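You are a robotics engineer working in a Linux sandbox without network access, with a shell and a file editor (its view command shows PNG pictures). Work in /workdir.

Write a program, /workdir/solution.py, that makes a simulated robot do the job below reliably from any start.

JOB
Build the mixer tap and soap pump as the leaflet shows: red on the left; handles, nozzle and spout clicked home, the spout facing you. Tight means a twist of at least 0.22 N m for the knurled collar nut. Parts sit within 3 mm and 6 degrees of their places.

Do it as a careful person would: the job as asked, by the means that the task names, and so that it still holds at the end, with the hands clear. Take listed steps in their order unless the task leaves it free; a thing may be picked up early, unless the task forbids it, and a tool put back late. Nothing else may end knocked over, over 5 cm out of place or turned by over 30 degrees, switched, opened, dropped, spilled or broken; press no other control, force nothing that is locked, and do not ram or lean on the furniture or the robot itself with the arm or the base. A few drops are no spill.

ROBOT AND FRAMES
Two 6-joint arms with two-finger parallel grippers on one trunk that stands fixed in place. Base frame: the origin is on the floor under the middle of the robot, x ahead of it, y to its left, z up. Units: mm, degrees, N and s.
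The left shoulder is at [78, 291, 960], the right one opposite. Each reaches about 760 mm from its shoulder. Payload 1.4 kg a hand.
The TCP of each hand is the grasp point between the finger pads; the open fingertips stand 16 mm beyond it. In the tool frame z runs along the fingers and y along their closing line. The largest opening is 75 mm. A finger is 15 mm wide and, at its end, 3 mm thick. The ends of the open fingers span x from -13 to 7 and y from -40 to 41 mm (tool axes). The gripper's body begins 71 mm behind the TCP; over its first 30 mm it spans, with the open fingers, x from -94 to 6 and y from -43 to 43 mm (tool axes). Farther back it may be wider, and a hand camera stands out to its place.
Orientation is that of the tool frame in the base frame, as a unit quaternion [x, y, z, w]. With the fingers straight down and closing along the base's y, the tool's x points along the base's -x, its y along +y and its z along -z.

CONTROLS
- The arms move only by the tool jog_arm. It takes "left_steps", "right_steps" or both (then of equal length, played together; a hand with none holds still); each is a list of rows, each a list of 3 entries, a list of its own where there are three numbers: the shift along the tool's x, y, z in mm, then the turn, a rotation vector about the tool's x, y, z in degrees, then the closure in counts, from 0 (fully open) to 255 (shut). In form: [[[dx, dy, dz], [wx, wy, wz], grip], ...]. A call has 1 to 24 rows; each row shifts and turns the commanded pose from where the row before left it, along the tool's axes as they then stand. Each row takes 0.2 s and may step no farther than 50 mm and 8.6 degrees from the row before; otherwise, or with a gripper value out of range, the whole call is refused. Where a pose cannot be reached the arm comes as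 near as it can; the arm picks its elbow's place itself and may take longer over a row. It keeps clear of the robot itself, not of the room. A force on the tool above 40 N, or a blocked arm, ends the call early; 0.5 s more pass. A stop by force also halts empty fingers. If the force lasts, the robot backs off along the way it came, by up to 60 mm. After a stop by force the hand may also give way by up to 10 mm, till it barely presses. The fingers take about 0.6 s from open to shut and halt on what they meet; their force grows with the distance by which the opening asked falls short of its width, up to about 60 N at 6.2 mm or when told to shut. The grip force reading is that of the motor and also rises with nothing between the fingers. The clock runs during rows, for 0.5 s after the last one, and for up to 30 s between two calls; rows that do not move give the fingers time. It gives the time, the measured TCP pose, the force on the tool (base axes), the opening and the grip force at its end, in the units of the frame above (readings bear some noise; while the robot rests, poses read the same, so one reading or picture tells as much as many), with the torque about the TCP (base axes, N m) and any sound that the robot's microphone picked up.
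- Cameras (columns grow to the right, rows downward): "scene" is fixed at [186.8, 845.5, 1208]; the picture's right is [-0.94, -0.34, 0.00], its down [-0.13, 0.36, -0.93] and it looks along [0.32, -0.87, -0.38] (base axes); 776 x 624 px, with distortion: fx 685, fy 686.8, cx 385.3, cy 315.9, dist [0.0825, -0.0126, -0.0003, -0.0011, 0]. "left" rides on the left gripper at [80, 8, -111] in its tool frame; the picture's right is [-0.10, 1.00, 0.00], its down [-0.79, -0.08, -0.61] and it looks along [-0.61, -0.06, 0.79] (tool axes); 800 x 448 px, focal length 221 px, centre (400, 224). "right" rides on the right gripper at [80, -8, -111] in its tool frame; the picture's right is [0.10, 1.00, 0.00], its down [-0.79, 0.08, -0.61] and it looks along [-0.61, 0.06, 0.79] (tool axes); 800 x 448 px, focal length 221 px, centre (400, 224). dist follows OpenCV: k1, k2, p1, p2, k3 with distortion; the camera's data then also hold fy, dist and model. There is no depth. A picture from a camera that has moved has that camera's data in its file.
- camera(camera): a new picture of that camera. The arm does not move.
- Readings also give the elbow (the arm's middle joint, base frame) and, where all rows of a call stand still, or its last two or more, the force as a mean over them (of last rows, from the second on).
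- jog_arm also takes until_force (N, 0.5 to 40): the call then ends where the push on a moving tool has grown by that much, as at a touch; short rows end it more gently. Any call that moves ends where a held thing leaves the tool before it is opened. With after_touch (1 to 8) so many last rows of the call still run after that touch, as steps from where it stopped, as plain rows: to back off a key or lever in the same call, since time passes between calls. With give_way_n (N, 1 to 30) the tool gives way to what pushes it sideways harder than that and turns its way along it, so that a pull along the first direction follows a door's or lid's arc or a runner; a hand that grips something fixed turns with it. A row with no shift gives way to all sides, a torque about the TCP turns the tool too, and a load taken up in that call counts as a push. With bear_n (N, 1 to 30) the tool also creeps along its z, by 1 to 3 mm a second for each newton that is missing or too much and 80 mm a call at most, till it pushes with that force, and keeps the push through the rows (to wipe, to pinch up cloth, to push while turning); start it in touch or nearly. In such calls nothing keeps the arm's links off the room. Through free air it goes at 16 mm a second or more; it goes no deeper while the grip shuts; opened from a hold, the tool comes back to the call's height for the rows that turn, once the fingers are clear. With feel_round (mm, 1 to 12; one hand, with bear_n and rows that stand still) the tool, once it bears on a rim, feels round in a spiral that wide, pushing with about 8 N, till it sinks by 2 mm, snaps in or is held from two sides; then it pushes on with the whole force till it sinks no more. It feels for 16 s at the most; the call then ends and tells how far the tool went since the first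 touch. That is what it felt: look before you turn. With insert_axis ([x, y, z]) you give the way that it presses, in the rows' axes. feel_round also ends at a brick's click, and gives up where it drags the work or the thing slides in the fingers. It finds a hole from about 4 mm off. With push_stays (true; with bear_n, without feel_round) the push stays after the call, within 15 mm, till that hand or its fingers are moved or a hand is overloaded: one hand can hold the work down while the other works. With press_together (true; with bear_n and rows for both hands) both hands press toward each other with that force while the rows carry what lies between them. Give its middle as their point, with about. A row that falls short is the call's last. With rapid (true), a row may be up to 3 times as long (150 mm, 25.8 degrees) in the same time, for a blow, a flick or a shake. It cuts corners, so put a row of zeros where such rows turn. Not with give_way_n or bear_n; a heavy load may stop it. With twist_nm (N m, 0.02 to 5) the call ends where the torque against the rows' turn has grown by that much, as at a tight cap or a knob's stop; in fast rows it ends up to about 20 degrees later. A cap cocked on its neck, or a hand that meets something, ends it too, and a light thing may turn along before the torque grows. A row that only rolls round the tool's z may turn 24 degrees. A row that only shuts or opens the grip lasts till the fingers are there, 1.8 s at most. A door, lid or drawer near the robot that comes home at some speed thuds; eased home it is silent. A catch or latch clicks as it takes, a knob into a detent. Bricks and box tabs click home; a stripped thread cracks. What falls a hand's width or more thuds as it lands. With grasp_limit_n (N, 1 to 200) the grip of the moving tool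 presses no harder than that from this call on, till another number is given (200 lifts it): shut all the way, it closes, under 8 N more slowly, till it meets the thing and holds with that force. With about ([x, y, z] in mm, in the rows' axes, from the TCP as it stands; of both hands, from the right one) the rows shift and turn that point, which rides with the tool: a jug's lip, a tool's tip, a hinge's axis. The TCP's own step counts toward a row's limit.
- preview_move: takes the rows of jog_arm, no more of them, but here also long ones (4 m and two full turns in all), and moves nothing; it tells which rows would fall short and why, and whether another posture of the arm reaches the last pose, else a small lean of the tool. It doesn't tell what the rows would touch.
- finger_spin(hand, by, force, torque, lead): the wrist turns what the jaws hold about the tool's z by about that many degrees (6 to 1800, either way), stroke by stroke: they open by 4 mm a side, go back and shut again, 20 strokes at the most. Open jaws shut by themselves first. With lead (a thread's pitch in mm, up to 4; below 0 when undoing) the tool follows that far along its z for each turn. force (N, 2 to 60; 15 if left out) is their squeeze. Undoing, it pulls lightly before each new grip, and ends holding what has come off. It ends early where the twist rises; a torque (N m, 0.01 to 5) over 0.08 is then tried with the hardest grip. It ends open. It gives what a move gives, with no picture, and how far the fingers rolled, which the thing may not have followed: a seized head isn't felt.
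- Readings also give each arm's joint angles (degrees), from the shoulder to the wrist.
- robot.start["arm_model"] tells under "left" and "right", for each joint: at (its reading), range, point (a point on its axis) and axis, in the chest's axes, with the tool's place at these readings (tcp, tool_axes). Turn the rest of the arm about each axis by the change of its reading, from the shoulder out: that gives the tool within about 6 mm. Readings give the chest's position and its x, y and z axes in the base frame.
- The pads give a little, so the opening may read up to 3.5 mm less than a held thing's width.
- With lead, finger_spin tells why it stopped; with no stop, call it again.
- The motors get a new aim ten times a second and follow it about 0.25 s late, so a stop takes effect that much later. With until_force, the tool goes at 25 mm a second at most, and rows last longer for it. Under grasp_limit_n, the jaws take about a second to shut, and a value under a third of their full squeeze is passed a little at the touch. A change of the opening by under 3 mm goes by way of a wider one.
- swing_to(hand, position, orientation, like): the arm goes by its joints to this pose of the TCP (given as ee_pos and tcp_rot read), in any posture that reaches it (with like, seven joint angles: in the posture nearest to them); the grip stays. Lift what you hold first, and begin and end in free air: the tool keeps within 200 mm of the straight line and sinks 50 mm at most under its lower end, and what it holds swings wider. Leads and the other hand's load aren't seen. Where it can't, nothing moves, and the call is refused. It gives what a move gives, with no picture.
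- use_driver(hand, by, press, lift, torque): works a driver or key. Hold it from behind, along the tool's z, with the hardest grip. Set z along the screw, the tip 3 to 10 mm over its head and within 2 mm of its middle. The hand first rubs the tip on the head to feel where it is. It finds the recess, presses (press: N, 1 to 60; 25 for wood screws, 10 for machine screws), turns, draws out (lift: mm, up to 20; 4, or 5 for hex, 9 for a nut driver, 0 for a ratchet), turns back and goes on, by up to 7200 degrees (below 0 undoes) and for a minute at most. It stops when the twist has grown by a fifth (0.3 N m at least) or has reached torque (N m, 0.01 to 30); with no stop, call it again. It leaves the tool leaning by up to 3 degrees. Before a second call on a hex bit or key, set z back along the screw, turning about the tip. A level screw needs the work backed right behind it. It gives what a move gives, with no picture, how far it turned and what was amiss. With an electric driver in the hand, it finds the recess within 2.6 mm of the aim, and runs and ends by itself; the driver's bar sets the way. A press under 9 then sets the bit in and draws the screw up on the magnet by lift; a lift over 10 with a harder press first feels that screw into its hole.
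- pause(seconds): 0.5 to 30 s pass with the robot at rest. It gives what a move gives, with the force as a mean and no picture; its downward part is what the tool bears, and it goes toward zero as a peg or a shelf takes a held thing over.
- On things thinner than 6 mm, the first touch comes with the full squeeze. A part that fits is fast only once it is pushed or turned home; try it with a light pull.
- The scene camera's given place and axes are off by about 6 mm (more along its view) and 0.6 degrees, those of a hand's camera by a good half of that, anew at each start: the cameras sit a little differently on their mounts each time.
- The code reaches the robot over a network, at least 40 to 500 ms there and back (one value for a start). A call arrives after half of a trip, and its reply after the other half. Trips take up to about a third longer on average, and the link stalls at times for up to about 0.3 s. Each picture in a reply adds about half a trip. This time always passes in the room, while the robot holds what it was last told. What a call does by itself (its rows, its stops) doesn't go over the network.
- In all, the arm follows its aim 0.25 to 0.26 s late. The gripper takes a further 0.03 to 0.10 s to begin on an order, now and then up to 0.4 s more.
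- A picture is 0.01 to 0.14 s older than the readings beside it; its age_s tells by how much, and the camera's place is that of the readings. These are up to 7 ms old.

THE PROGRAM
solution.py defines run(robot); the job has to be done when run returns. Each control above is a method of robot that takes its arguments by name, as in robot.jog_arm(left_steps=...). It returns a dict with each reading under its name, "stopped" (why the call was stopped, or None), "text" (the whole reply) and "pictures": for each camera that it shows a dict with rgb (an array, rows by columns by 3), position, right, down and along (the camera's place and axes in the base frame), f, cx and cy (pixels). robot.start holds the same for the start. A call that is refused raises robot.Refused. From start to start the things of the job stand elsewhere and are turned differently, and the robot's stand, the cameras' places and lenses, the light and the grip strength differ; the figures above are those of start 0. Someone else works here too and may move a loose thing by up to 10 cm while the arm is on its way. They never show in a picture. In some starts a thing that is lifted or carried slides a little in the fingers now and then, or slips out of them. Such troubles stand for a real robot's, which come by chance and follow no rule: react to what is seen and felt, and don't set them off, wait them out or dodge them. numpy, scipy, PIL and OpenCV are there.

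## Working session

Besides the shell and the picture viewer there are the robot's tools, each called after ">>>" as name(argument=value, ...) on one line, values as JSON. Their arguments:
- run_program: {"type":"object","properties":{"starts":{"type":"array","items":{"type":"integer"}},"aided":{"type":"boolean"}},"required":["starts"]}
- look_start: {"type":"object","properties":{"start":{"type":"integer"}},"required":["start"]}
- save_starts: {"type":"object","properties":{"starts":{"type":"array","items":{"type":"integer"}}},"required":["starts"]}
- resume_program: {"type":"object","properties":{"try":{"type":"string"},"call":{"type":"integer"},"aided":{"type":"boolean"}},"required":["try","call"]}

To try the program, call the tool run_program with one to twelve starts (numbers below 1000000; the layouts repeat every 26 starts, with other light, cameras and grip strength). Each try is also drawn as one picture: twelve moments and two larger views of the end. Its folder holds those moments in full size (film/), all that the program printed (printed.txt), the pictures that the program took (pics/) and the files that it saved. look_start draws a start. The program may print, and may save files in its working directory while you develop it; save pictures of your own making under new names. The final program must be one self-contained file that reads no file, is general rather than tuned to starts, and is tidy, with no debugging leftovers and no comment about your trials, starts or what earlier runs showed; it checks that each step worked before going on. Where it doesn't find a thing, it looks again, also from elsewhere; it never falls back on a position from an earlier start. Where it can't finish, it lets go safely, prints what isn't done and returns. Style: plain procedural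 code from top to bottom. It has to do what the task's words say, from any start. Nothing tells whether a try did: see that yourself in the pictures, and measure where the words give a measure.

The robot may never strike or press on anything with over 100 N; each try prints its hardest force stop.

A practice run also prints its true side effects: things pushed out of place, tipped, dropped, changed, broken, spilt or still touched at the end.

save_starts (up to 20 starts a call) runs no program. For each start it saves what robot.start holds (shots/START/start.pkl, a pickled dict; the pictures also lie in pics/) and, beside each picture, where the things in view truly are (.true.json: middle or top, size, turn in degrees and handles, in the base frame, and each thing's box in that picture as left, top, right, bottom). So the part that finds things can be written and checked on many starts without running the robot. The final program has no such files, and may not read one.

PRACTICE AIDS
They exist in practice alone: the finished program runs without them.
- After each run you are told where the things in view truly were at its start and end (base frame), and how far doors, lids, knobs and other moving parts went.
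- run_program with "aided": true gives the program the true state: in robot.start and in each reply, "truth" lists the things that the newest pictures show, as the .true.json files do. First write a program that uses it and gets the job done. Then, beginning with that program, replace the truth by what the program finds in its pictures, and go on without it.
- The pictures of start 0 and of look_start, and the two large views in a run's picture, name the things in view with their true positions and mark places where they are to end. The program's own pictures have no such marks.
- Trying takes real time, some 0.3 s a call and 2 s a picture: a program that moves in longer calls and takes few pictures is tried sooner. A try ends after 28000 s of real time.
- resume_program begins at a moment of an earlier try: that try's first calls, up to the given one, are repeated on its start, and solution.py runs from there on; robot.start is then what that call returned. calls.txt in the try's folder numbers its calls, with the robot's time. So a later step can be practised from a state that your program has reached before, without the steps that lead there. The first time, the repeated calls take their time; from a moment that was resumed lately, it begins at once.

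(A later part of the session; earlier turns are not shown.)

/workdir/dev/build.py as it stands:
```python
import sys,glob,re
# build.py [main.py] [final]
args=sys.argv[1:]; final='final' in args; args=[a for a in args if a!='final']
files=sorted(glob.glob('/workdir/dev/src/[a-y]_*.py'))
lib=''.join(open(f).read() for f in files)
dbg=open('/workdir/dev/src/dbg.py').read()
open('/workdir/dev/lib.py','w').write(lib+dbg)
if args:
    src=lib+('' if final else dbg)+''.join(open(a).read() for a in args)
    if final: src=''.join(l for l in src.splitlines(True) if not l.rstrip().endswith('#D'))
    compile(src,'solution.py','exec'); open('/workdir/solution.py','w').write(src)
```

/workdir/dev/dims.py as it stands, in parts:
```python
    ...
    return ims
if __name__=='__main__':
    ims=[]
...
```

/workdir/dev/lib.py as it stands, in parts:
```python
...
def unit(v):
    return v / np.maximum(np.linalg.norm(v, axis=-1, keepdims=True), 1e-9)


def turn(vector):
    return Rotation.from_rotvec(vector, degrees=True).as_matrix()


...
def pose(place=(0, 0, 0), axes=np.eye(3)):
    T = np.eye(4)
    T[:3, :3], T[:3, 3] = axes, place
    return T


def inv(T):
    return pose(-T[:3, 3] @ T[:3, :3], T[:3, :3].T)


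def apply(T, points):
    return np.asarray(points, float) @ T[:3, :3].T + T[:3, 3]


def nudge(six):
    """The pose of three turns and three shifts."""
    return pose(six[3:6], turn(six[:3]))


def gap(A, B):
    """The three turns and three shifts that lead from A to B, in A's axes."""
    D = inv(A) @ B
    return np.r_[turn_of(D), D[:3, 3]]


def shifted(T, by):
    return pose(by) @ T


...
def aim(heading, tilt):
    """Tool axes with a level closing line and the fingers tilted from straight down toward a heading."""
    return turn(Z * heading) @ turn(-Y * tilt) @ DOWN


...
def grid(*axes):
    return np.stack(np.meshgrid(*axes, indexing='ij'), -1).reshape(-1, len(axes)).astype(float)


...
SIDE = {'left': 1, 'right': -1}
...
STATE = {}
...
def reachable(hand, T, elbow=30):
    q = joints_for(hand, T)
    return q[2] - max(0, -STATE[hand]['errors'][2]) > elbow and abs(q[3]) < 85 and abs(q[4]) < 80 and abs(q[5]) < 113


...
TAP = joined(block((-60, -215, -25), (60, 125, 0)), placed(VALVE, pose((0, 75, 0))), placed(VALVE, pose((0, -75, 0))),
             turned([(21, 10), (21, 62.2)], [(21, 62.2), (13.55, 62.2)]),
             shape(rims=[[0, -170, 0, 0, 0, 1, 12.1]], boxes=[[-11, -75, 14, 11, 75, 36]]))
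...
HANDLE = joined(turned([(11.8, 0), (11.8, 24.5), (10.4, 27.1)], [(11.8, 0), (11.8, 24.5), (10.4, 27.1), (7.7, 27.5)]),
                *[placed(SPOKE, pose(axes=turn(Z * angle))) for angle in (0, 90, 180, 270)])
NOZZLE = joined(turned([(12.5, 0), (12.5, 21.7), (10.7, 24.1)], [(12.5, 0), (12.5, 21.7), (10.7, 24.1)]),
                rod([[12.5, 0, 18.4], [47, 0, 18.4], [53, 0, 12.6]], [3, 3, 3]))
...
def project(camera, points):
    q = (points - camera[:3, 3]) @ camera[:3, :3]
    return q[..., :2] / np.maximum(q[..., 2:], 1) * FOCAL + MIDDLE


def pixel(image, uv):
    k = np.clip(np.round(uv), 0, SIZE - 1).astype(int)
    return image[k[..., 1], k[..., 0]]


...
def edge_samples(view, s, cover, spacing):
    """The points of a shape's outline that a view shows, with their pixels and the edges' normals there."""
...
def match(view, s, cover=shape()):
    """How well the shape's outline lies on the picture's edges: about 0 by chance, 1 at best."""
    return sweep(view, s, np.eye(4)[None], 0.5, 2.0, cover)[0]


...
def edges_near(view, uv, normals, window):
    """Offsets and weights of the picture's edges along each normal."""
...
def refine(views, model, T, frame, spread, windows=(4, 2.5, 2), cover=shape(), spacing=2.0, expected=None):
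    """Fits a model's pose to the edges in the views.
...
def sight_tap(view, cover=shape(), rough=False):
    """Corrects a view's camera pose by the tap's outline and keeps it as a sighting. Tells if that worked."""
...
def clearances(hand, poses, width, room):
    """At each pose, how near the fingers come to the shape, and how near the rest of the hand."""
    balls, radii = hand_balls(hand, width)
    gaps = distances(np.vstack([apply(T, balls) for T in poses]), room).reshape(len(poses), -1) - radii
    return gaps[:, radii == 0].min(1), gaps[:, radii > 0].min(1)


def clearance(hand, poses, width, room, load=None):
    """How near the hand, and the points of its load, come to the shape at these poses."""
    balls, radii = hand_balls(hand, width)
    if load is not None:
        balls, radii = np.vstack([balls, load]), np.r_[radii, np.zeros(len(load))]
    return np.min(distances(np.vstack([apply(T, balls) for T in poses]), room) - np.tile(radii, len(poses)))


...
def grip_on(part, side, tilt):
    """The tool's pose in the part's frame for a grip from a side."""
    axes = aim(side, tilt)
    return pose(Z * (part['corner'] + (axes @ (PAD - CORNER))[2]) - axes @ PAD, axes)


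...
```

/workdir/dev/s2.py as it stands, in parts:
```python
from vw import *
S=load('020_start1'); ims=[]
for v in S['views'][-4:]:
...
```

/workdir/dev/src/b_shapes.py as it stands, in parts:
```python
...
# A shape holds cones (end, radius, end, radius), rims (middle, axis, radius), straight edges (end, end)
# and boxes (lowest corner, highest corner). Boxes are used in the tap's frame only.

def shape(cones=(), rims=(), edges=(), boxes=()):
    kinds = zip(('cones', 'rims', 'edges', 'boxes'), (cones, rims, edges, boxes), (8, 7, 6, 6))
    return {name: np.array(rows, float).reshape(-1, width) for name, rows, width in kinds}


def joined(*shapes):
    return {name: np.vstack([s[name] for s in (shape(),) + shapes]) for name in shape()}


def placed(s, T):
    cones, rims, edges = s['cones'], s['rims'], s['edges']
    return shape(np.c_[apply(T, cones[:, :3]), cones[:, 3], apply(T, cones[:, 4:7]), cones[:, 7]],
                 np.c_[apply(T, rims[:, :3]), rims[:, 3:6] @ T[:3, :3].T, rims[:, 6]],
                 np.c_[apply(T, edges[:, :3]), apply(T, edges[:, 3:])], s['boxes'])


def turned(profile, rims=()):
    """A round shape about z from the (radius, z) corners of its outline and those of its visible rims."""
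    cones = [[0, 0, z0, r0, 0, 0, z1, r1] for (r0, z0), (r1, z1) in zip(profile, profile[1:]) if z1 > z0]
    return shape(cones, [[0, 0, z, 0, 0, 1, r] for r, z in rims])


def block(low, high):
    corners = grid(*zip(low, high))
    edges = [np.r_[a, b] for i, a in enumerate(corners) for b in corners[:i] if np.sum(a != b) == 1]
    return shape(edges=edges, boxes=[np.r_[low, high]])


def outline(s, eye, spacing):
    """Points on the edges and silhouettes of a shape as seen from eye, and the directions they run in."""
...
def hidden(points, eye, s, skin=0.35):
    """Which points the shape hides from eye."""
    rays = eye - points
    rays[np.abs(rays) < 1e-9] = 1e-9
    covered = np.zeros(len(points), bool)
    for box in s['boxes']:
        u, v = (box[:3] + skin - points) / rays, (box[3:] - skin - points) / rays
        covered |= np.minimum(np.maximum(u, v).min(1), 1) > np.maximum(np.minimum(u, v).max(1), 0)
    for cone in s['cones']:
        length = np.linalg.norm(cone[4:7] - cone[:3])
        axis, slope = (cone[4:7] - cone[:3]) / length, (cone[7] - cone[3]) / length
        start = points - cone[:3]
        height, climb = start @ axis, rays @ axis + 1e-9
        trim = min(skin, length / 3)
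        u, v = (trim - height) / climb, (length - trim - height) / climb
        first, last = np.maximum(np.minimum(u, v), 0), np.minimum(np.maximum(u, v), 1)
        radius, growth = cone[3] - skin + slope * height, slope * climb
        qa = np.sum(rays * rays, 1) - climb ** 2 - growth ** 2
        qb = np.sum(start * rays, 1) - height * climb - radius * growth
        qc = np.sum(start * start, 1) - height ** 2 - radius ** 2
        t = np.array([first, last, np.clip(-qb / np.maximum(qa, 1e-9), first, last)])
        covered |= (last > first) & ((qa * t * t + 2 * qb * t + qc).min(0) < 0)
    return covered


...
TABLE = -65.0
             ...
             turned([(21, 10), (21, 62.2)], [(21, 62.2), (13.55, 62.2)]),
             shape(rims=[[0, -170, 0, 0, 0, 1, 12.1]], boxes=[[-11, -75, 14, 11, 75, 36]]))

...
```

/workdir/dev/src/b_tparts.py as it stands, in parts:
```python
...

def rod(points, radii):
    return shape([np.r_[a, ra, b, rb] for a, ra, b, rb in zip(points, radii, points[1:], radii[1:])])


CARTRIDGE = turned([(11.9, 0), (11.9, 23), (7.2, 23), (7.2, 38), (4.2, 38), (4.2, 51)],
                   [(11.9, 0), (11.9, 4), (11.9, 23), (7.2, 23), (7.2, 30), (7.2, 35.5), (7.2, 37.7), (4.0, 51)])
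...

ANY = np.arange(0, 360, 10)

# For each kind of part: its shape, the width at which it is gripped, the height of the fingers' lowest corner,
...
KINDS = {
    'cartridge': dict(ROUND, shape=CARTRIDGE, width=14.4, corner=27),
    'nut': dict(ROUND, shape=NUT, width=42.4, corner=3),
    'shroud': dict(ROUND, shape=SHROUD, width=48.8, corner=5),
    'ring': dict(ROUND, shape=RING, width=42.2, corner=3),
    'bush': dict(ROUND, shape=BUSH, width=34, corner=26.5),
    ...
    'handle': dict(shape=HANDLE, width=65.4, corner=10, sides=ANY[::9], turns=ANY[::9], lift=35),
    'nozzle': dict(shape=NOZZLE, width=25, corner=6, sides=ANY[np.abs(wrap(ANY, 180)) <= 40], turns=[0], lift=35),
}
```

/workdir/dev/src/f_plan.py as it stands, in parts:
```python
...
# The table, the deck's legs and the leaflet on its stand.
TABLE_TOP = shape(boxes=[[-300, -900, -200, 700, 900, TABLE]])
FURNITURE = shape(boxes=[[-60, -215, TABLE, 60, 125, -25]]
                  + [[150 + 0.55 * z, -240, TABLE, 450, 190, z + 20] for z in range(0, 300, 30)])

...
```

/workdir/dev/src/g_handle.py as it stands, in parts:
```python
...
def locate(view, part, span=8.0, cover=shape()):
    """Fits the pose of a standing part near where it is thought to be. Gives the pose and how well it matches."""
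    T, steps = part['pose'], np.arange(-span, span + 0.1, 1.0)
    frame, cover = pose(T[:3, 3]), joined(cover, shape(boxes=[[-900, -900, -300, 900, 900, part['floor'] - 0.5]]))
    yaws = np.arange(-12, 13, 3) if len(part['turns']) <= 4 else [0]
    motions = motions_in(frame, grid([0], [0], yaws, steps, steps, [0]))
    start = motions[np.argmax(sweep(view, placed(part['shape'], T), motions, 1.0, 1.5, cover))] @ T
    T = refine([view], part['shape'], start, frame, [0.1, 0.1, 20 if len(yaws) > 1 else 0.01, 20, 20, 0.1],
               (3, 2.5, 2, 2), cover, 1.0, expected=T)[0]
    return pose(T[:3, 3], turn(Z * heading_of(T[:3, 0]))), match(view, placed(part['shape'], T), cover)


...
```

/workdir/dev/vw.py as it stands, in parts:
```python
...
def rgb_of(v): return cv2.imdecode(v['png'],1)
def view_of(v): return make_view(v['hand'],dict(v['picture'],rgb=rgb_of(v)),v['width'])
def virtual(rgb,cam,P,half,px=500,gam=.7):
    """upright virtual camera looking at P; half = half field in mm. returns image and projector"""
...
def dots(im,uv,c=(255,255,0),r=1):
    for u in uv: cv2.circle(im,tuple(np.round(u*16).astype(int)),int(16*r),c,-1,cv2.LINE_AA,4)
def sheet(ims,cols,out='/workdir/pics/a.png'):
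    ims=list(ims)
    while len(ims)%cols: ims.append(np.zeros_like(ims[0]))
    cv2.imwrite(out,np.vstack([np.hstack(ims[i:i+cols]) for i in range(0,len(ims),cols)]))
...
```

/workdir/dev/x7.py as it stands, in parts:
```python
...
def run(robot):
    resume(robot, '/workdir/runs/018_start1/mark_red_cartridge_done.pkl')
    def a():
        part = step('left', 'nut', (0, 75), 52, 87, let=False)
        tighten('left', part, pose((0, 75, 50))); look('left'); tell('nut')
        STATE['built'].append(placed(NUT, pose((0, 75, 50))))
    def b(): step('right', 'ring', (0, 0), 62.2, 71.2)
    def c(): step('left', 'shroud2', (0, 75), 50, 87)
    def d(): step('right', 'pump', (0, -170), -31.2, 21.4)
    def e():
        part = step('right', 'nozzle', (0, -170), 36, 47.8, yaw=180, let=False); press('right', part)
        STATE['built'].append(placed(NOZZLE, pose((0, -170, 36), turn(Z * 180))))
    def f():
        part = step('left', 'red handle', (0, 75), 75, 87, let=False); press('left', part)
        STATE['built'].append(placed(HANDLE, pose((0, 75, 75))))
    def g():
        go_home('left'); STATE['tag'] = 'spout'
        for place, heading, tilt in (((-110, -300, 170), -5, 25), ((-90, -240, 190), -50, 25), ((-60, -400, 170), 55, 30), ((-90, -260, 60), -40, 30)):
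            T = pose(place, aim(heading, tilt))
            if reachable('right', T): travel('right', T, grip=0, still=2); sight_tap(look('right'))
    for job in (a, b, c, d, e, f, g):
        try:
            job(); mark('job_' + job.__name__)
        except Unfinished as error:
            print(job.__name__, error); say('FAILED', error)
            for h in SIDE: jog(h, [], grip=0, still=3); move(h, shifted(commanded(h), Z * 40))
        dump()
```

```bash
cd /workdir/dev; python3 - <<'E'
p='src/b_shapes.py'; s=open(p).read()
s=s.replace("""# and boxes (lowest corner, highest corner). Boxes are used in the tap's frame only.

def shape(cones=(), rims=(), edges=(), boxes=()):
    kinds = zip(('cones', 'rims', 'edges', 'boxes'), (cones, rims, edges, boxes), (8, 7, 6, 6))
    return {name: np.array(rows, float).reshape(-1, width) for name, rows, width in kinds}


def joined(*shapes):
    return {name: np.vstack([s[name] for s in (shape(),) + shapes]) for name in shape()}
""","""# and boxes (the pose of the middle, with the half sizes in its last row).

def shape(cones=(), rims=(), edges=(), boxes=()):
    kinds = zip(('cones', 'rims', 'edges', 'boxes'), (cones, rims, edges, boxes), ((8,), (7,), (6,), (4, 4)))
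    return {name: np.array(rows, float).reshape(-1, *size) for name, rows, size in kinds}


def joined(*shapes):
    return {name: np.concatenate([s[name] for s in (shape(),) + shapes]) for name in shape()}
""")
s=s.replace("""    cones, rims, edges = s['cones'], s['rims'], s['edges']
""","""    cones, rims, edges, boxes = s['cones'], s['rims'], s['edges'], s['boxes'].copy()
    boxes[:, :3] = T[:3, :3] @ boxes[:, :3] + np.outer(T[:3, 3], [0, 0, 0, 1])
""").replace("apply(T, edges[:, 3:])], s['boxes'])","apply(T, edges[:, 3:])], boxes)")
s=s.replace("""def block(low, high):
    corners = grid(*zip(low, high))
    edges = [np.r_[a, b] for i, a in enumerate(corners) for b in corners[:i] if np.sum(a != b) == 1]
    return shape(edges=edges, boxes=[np.r_[low, high]])
""","""def box(low, high):
    T = pose(np.add(low, high) / 2)
    T[3, :3] = np.subtract(high, low) / 2
    return shape(boxes=[T])


def block(low, high):
    \"\"\"A box whose edges show.\"\"\"
    corners = grid(*zip(low, high))
    edges = [np.r_[a, b] for i, a in enumerate(corners) for b in corners[:i] if np.sum(a != b) == 1]
    return joined(box(low, high), shape(edges=edges))


def rod(points, radii):
    return shape([np.r_[a, ra, b, rb] for a, ra, b, rb in zip(points, radii, points[1:], radii[1:])])
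""")
s=s.replace("""    rays[np.abs(rays) < 1e-9] = 1e-9
    covered = np.zeros(len(points), bool)
    for box in s['boxes']:
        u, v = (box[:3] + skin - points) / rays, (box[3:] - skin - points) / rays
""","""    covered = np.zeros(len(points), bool)
    for T in s['boxes']:
        start, way = apply(inv(T), points), rays @ T[:3, :3] + 1e-9
        u, v = (skin - T[3, :3] - start) / way, (T[3, :3] - skin - start) / way
""")
s=s.replace("""    for box in s['boxes']:
        out = np.maximum(box[:3] - points, points - box[3:])
""","""    for T in s['boxes']:
        out = np.abs(apply(inv(T), points)) - T[3, :3]
""")
s=s.replace("""shape(rims=[[0, -170, 0, 0, 0, 1, 12.1]], boxes=[[-11, -75, 14, 11, 75, 36]]))""","""shape(rims=[[0, -170, 0, 0, 0, 1, 12.1]]), box((-11, -75, 14), (11, 75, 36)))""")
open(p,'w').write(s)
p='src/b_tparts.py'; s=open(p).read()
s=s.replace("""def rod(points, radii):
    return shape([np.r_[a, ra, b, rb] for a, ra, b, rb in zip(points, radii, points[1:], radii[1:])])


""","")
open(p,'w').write(s)
p='src/f_plan.py'; s=open(p).read()
s=s.replace("""TABLE_TOP = shape(boxes=[[-300, -900, -200, 700, 900, TABLE]])
FURNITURE = shape(boxes=[[-60, -215, TABLE, 60, 125, -25]]
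                  + [[150 + 0.55 * z, -240, TABLE, 450, 190, z + 20] for z in range(0, 300, 30)])""","""TABLE_TOP = box((-300, -900, -200), (700, 900, TABLE))
FURNITURE = joined(box((-60, -215, TABLE), (60, 125, -25)),
                   *[box((150 + 0.55 * z, -240, TABLE), (450, 190, z + 20)) for z in range(0, 300, 30)])""")
open(p,'w').write(s)
p='src/g_handle.py'; s=open(p).read()
s=s.replace("shape(boxes=[[-900, -900, -300, 900, 900, part['floor'] - 0.5]])","box((-900, -900, -300), (900, 900, part['floor'] - 0.5))")
open(p,'w').write(s)
E
cat >> vw.py <<'E'
_load=load
def load(run):
    S=_load(run)
    for s in STATE['built']:
        if s['boxes'].ndim==2: s['boxes']=np.zeros((0,4,4))
    return S
E
python3 build.py; cat > dims2.py <<'E'
from vw import *
import sys
def fit(f,p,sig,views,cover=shape(),Ws=(6,4,3,3,2.5,2,2,2),sp=np.array([.2,.2,.2,1,1,1]),spacing=2.):
    p=dict(p); p0=dict(p); keys=list(p); sig=np.array([sig.get(k,3) for k in keys]); Ts=[np.eye(4) for v in views]
    for W in Ws:
        H=np.diag(.6/sig**2); g=-H@np.array([p[k]-p0[k] for k in keys])
        for i,view in enumerate(views):
            F=pose(outline(f(p),X*999,5)[0].mean(0))
            Ts[i]=T=refine([view],f(p),Ts[i],F,sp,(W,),cover,spacing,expected=np.eye(4))[0]
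            s=placed(f(p),T); eye=view['camera'][:3,3]; P,D=outline(s,eye,spacing); uv=project(view['camera'],P); n=unit((project(view['camera'],P+.5*D)-uv)[:,::-1]*[-1,1]); ok=~pixel(view['mask'],uv)&~hidden(P,eye,joined(s,cover))
            if ok.sum()<10: continue
            J=[]
            for k in keys:
                for e in(1e-5,-1e-5):
                    Q,_=outline(placed(f({**p,k:p[k]+e}),T),eye,spacing)
                    if len(Q)==len(P): break
                J.append(((project(view['camera'],Q)-uv)*n).sum(1)/e)
            Jp=np.array([((project(view['camera'],apply(F@nudge(d*1e-3)@inv(F),P))-uv)*n).sum(1)/1e-3 for d in np.eye(6)]).T[ok]; J=np.array(J).T[ok]
            off,w=edges_near(view,uv[ok],n[ok],W); k_=w*np.exp(-.5*(off/max(.7,W/3))**2); k_/=k_.sum(1,keepdims=True)+.15; a=k_.sum(1); r=(k_*off).sum(1)
            A=(Jp*a[:,None]).T@Jp+np.diag(.6/sp**2); B=(J*a[:,None]).T@Jp
            pr=-np.diag(.6/sp**2)@gap(np.eye(4),inv(F)@T@F)
            H+=(J*a[:,None]).T@J-B@np.linalg.solve(A,B.T); g+=J.T@r-B@np.linalg.solve(A,Jp.T@r+pr)
        for k,d in zip(keys,np.linalg.solve(H,g)): p[k]+=d
    print({k:round(float(x),1) for k,x in p.items()}); print(np.round([match(v,placed(f(p),T),cover) for v,T in zip(views,Ts)],2))
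    return p,Ts
def rack(p):
    return placed(joined(*[joined(block((x-p['h'+k],-p['h'+k],-57),(x+p['h'+k],p['h'+k],p['z'+k])),shape(rims=[[x,0,p['z'+k],0,0,1,p['r'+k]]] if k!='c' else [])) for k,x in zip('abc',(-70,0,70))]),pose((p['x'],p['y'],0)))
def spout(p):
    a=np.radians(np.arange(0,181,15)); pts=[[0,0,p['hc']]]+[[p['R']*(1-np.cos(t)),0,p['H']+p['R']*np.sin(t)] for t in a]+[[2*p['R'],0,p['o1']]]
    s=joined(rod(pts,[p['r']]*len(pts)),turned([(p['rc'],p['h0']),(p['rc'],p['hc'])],[(p['rc'],p['h0']),(p['rc'],p['hc'])]),placed(turned([(p['ro'],p['o0']),(p['ro'],p['o1'])],[(p['ro'],p['o0']),(p['ro'],p['o1'])]),pose(X*2*p['R'])))
    return placed(s,pose((p['x'],p['y'],-57),turn(Z*p['yaw'])@turn([p['tx'],p['ty'],0])))
if __name__=='__main__':
    V=[];R=[]
    for run in ('020_start1','018_start1','018_start9'):
        S=load(run)
        for v in S['views']:
            uv=project(v['camera'],[-60,-290,-20]); d=np.linalg.norm(v['camera'][:3,3]-[-60,-290,-20])
            if v['hand']=='right' and 60<uv[0]<740 and 20<uv[1]<300 and d<400 and (run!='020_start1' or v['call']>386):
                w=view_of(v)
                if run!='020_start1': STATE['built']=[]
                if sight_tap(w): V.append(w); R.append(rgb_of(v))
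    p,Ts=fit(rack,dict(x=-100,y=-290,ha=28,hb=28,hc=27,za=-34,zb=-4.4,zc=-14,ra=12,rb=9),{},V)
    q,Us=fit(spout,dict(x=-30,y=-290,yaw=-40,tx=0,ty=2,r=9.5,R=55,H=151,o1=140,o0=128,ro=10.5,rc=12.5,h0=43,hc=47),dict(H=6,o1=8,o0=8,r=1,x=1,y=1,yaw=1,tx=1,ty=1),V,rack(p))
    ims=[]
    for w,rgb,T,U in list(zip(V,R,Ts,Us))[:6]:
        im,pr=virtual(rgb,w['camera'],np.array([-20,-305,40.]),150,520)
        dots(im,pr(edge_samples(w,placed(rack(p),T),shape(),4)[0])); dots(im,pr(edge_samples(w,placed(spout(q),U),shape(),4)[0]),(0,0,255)); ims.append(im)
    sheet(ims,3)
E
python3 dims2.py
```

```text
   tap right [-0.38  0.33  0.43 -0.13 -3.2   0.1 ] 0.5
   tap right [ 0.44  0.62  0.95 -3.98  0.18  0.69] 0.55
   tap right [-0.27 -0.03  0.17  1.09 -3.    1.95] 0.43
   tap right [ 0.33  0.51  0.88  0.69 -0.94  1.36] 0.52
   tap right [ 0.02  0.16 -0.07 -0.66 -0.68 -0.14] 0.6
   tap right [-0.23  0.    0.06 -0.03 -0.25 -0.07] 0.64
   tap right [ 0.06 -0.18  0.02 -0.24  0.89 -0.45] 0.47
   tap right [ 0.02 -0.27  0.23  1.69  0.54 -0.86] 0.46
   tap right [-0.36  0.06  0.11  0.78 -1.1   1.83] 0.47
   tap right [-0.15 -0.24  0.37  1.44 -1.01 -1.06] 0.47
   tap right [-0.25  0.01  0.28  2.42 -1.77  1.42] 0.5
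   tap right [-0.03 -0.04  0.09 -0.5   0.09  0.03] 0.61
   tap right [-0.06  0.03 -0.16 -0.2   0.75  0.51] 0.51
   tap right [-0.19 -0.11  0.15  1.08 -0.8  -0.04] 0.51
   tap right [-0.31  0.26  0.07  2.16 -0.9   1.3 ] 0.5
   tap right [-0.2  -0.2  -0.06  0.43 -0.61  0.39] 0.5
   tap right [  0.41  -0.75   0.23   5.69   1.99 -11.05] 0.58Traceback (most recent call last):
  File "/workdir/dev/dims2.py", line 42, in <module>
    p,Ts=fit(rack,dict(x=-100,y=-290,ha=28,hb=28,hc=27,za=-34,zb=-4.4,zc=-14,ra=12,rb=9),{},V)
         ~~~^^^^^^^^^^^^^^^^^^^^^^^^^^^^^^^^^^^^^^^^^^^^^^^^^^^^^^^^^^^^^^^^^^^^^^^^^^^^^^^^^^
  File "/workdir/dev/dims2.py", line 17, in fit
    J.append(((project(view['camera'],Q)-uv)*n).sum(1)/e)
               ~~~~~~~~~~~~~~~~~~~~~~~~~^~~
ValueError: operands could not be broadcast together with shapes (969,2) (967,2) 
```

View /workdir/pics/a.png

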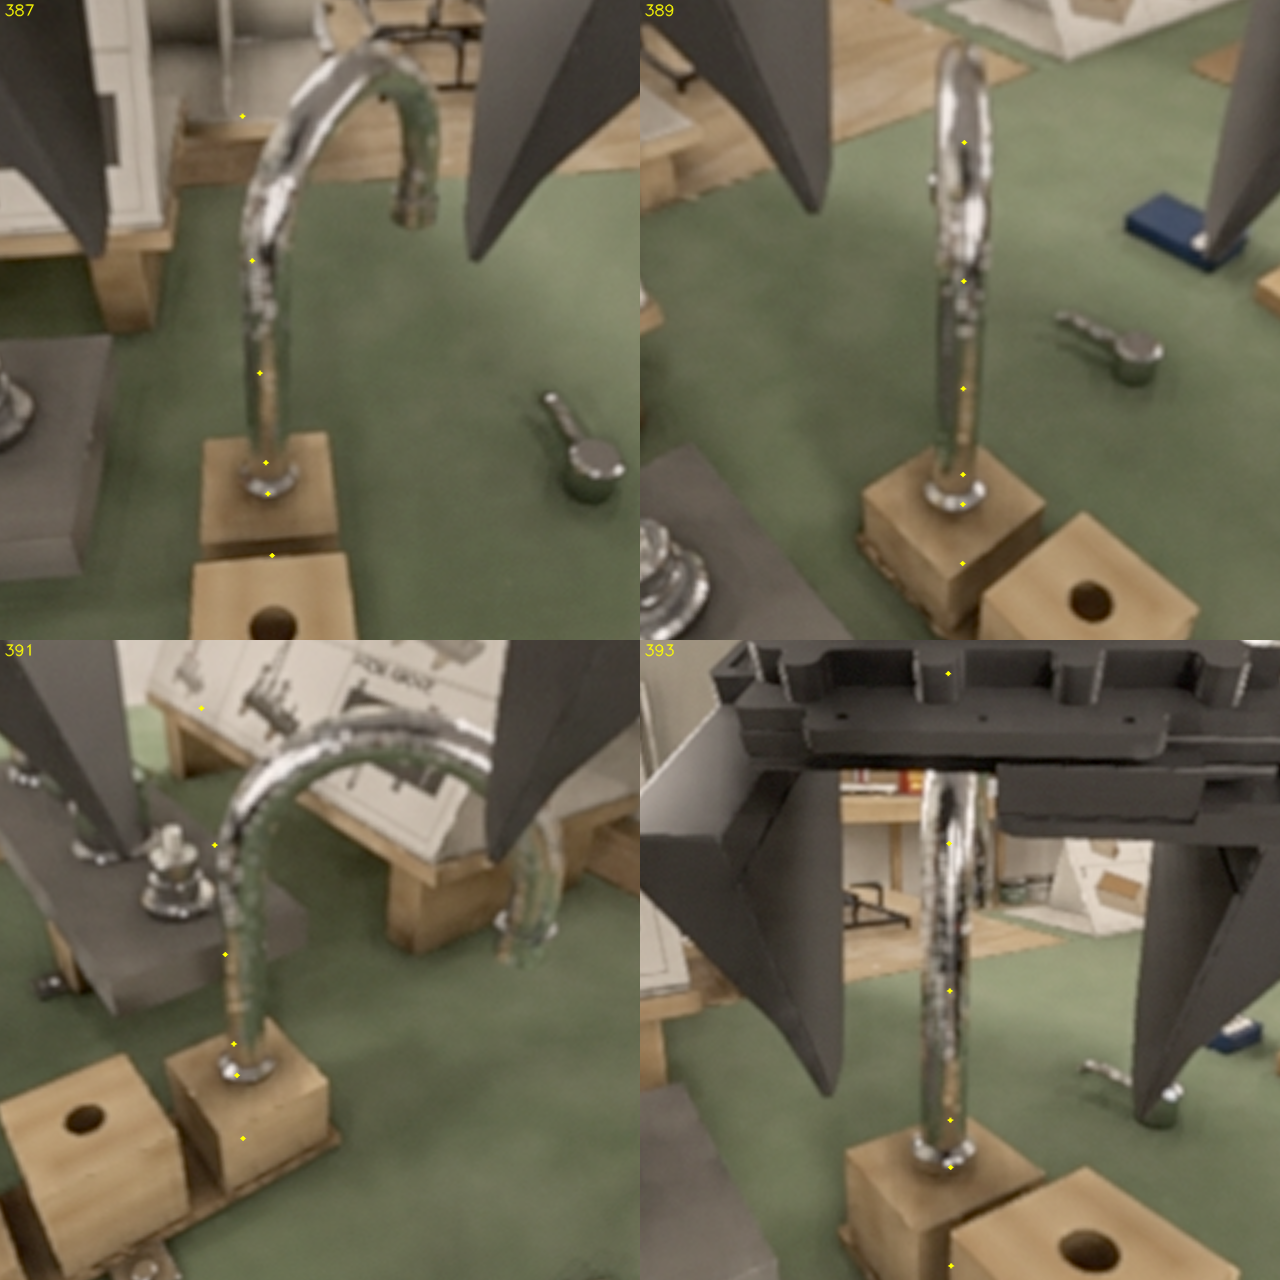

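```bash
cd /workdir/dev; sed -i 's/spacing=2\.):/spacing=2.0137):/' dims2.py; python3 dims2.py | grep -v "tap right"
```

```text
{'x': -100.8, 'y': -290.2, 'ha': 28.1, 'hb': 28.0, 'hc': 27.3, 'za': -34.2, 'zb': -4.0, 'zc': -14.4, 'ra': 12.3, 'rb': 8.1}
[0.73 0.71 0.67 0.67 0.44 0.52 0.67 0.53 0.51 0.59 0.69 0.58 0.68 0.56 0.45 0.62 0.54]
{'x': -26.4, 'y': -290.4, 'yaw': -40.3, 'tx': 0.0, 'ty': 2.3, 'r': 8.7, 'R': 55.3, 'H': 148.6, 'o1': 139.6, 'o0': 127.4, 'ro': 9.3, 'rc': 12.1, 'h0': 45.1, 'hc': 45.4}
[0.52 0.54 0.41 0.47 0.53 0.55 0.6  0.48 0.19 0.15 0.   0.61 0.63 0.62 0.28 0.6  0.45]
```

View /workdir/pics/a.png

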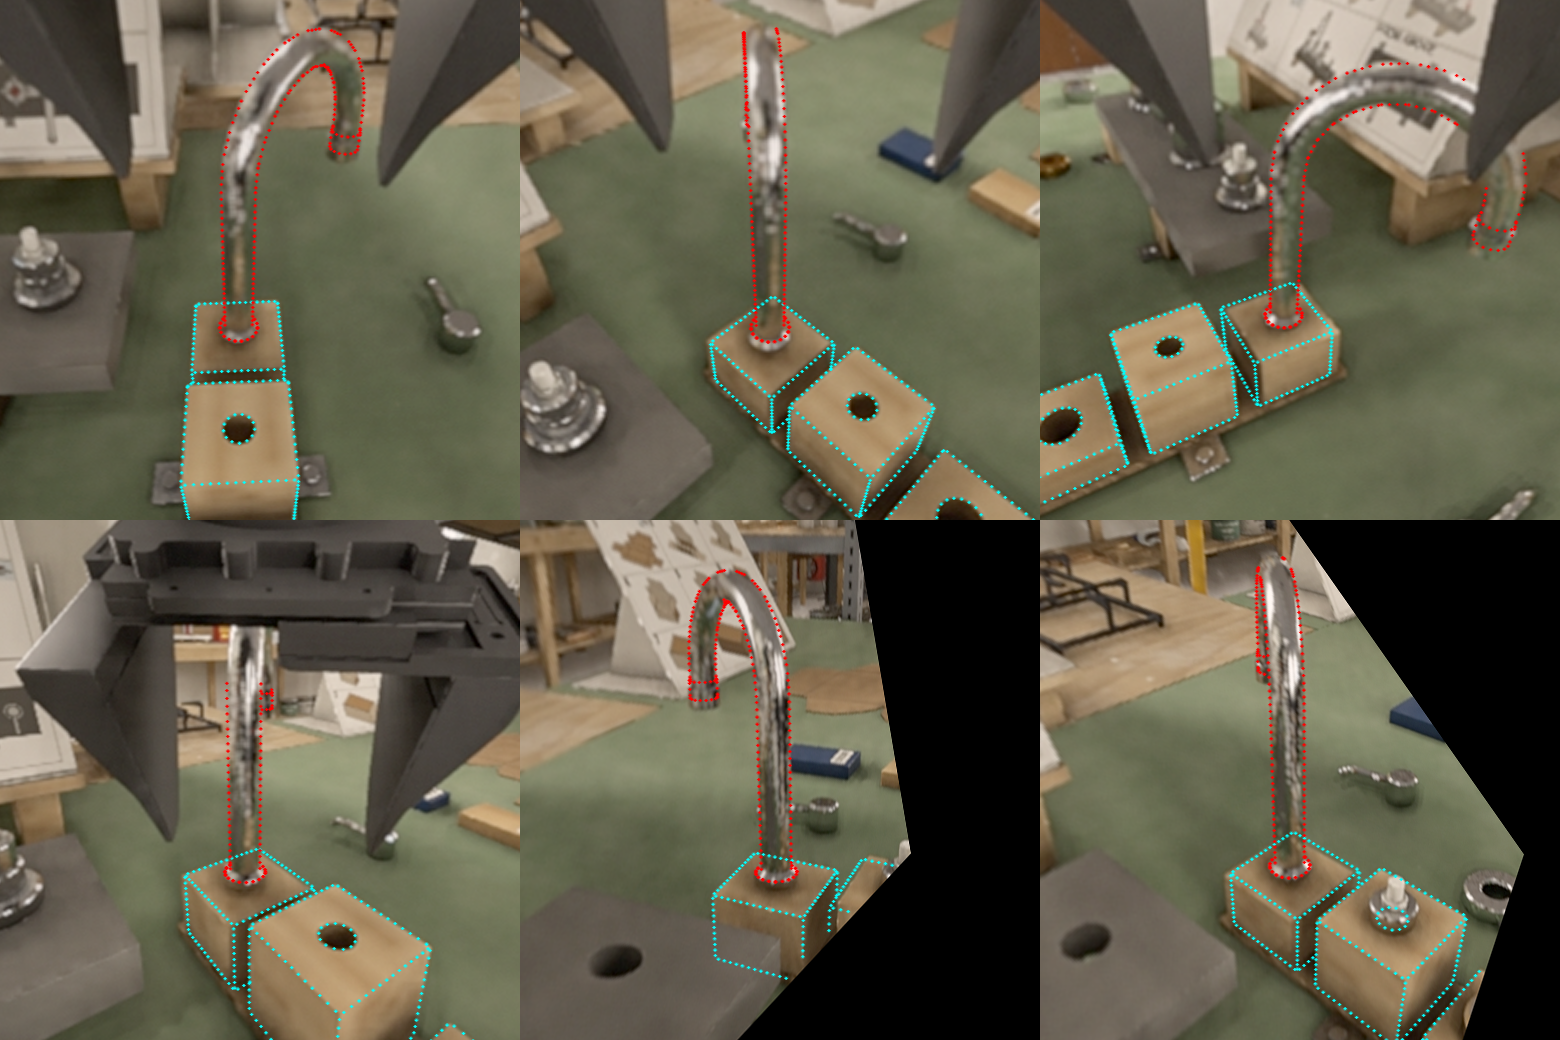

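```bash
cd /workdir/dev; python3 - <<'E'
p='src/b_tparts.py'; s=open(p).read()
s=s.replace("""
ANY = np.arange""","""ARCH = [[55.4 * (1 - np.cos(a)), 0, 151 + 55.4 * np.sin(a)] for a in np.radians(np.arange(0, 181, 15))]
SPOUT = joined(turned([(9.5, 0), (9.5, 45), (12.3, 45), (12.3, 47.5)], [(9.5, 0), (12.3, 45), (12.3, 47.5)]),
               rod([[0, 0, 47.5], *ARCH, [110.8, 0, 140]], [8.9] * 15),
               placed(turned([(9.8, 126), (9.8, 140)], [(9.8, 126), (9.8, 140)]), pose(X * 110.8)))
RACK = joined(block((-98, -28, 8), (-42, 28, 30.8)), block((-28, -28, 8), (28, 28, 61)), block((46, -28, 8), (102, 28, 50.6)))

ANY = np.arange""")
s=s.replace("""turns=[0], lift=35),
}""","""turns=[0], lift=35),
    'spout': dict(shape=SPOUT, width=17.8, corner=112, sides=[0], turns=ANY, lift=62),
}""")
open(p,'w').write(s)
E
python3 build.py; cat > n3.py <<'E'
from vw import *
S=pickle.load(open('/workdir/runs/020_start1/mark_job_d.pkl','rb')); STATE.update(S)
sp=KINDS['spout']
for dy in (0,100):
    F={h:STATE[h]['foot'].copy() for h in SIDE}
    for h in SIDE: STATE[h]['foot']=shifted(F[h],Y*dy)
    for tilt in (30,35,40,45,50):
        g=grip_on(sp,0,tilt); P=pose((-26,-290,-59),turn(Z*-40))
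        own=clearances('right',[g],36,SPOUT)
        ok=[a for a in range(-90,150,5) if all(reachable('right',pose((0,0,z),turn(Z*a))@g,33) for z in (30,105))]
        print(dy,tilt,'self',np.round(own,1).ravel(),'pick',reachable('right',P@g,33),reachable('right',shifted(P@g,Z*70),33),(min(ok),max(ok)) if ok else None)
    for tilt in (20,30,40,50):
        g=pose((55,0,206),aim(180,tilt))
        for h in SIDE:
            ok=[a for a in range(0,360,5) if all(reachable(h,pose((0,0,z),turn(Z*a))@g,33) for z in (30,80))]
            print('  swivel',h,tilt,(min(ok),max(ok)) if ok else None)
    for h in SIDE: STATE[h]['foot']=F[h]
E
python3 n3.py
```

```text
0 30 self [ 9.1 12.3] pick True True None
0 35 self [ 9.1 18.1] pick True True None
0 40 self [ 9.1 23.7] pick True True (15, 55)
0 45 self [ 9.1 28.8] pick True True (0, 70)
0 50 self [ 9.1 34.2] pick True True (-10, 80)
  swivel left 20 None
  swivel right 20 None
  swivel left 30 None
  swivel right 30 None
  swivel left 40 (125, 170)
  swivel right 40 (195, 235)
  swivel left 50 (110, 190)
  swivel right 50 (175, 255)
100 30 self [ 9.1 12.3] pick True True (5, 50)
100 35 self [ 9.1 18.1] pick True True (-15, 65)
100 40 self [ 9.1 23.7] pick True True (-25, 75)
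100 45 self [ 9.1 28.8] pick True True (-30, 80)
100 50 self [ 9.1 34.2] pick True True (-35, 85)
  swivel left 20 None
  swivel right 20 None
  swivel left 30 None
  swivel right 30 (185, 225)
  swivel left 40 None
  swivel right 40 (165, 245)
  swivel left 50 (120, 160)
  swivel right 50 (155, 255)
```

```bash
cd /workdir/dev; cat > n3.py <<'E'
from vw import *
S=pickle.load(open('/workdir/runs/020_start1/mark_job_d.pkl','rb')); STATE.update(S)
built=joined(TAP,*[placed(HANDLE,pose((0,y,75))) for y in (75,-75)],placed(NOZZLE,pose((0,-170,36),turn(Z*180))))
for corner in (75,90):
  sp=dict(KINDS['spout'],corner=corner)
  for dy in (0,100):
    F={h:STATE[h]['foot'].copy() for h in SIDE}
    for h in SIDE: STATE[h]['foot']=shifted(F[h],Y*dy)
    for tilt in (40,45,50,55):
        g=grip_on(sp,0,tilt); P=pose((-26,-290,-59),turn(Z*-40))
        own=[round(clearance('right',[grip_on(sp,s,tilt)],36,SPOUT)) for s in (0,-30,-60,-90,-110,-130)]
        ok=[a for a in range(-90,150,5) if all(reachable('right',pose((0,0,z),turn(Z*a))@g,33) for z in (30,95))]
        ok2=[a for a in range(-90,150,5) if reachable('right',pose((0,0,30),turn(Z*a))@g,33) and clearance('right',[pose((0,0,30),turn(Z*a))@g],36,built)>6]
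        print(corner,dy,tilt,'self',own,'pick',reachable('right',P@g,33),round(clearance('right',[P@g],36,placed(RACK,pose((-100,-290,-65))))),(min(ok),max(ok)) if ok else None,(min(ok2),max(ok2),len(ok2)) if ok2 else None)
    for h in SIDE: STATE[h]['foot']=F[h]
E
python3 n3.py
```

```text
75 0 40 self [-2, -8, -11, -13, -14, -14] pick True 32 (-5, 75) (-20, 90, 23)
75 0 45 self [4, 0, -4, -17, -10, -15] pick True 31 (-15, 85) (-25, 95, 25)
75 0 50 self [9, 8, 3, -8, -16, -10] pick True 31 (-20, 90) (-25, 95, 25)
75 0 55 self [9, 9, 9, 2, -11, -13] pick True 31 (-25, 90) (-30, 100, 27)
75 100 40 self [-2, -8, -11, -13, -14, -14] pick True 32 (-35, 90) (-50, 100, 31)
75 100 45 self [4, 0, -4, -17, -10, -15] pick True 31 (-40, 90) (-50, 100, 31)
75 100 50 self [9, 8, 3, -8, -16, -10] pick True 31 (-40, 95) (-50, 100, 31)
75 100 55 self [9, 9, 9, 2, -11, -13] pick True 31 (-45, 95) (-50, 100, 31)
90 0 40 self [8, 2, -3, -14, -13, -16] pick True 47 (0, 70) (-15, 85, 21)
90 0 45 self [9, 4, -1, -5, -14, -10] pick True 46 (-10, 80) (-20, 90, 23)
90 0 50 self [9, 8, 3, -3, -9, -12] pick True 46 (-15, 85) (-25, 95, 25)
90 0 55 self [9, 9, 9, 3, -6, -13] pick True 46 (-20, 90) (-30, 100, 27)
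90 100 40 self [8, 2, -3, -14, -13, -16] pick True 47 (-35, 85) (-45, 100, 30)
90 100 45 self [9, 4, -1, -5, -14, -10] pick True 46 (-35, 90) (-50, 100, 31)
90 100 50 self [9, 8, 3, -3, -9, -12] pick True 46 (-40, 90) (-50, 100, 31)
90 100 55 self [9, 9, 9, 3, -6, -13] pick True 46 (-40, 95) (-50, 100, 31)
```

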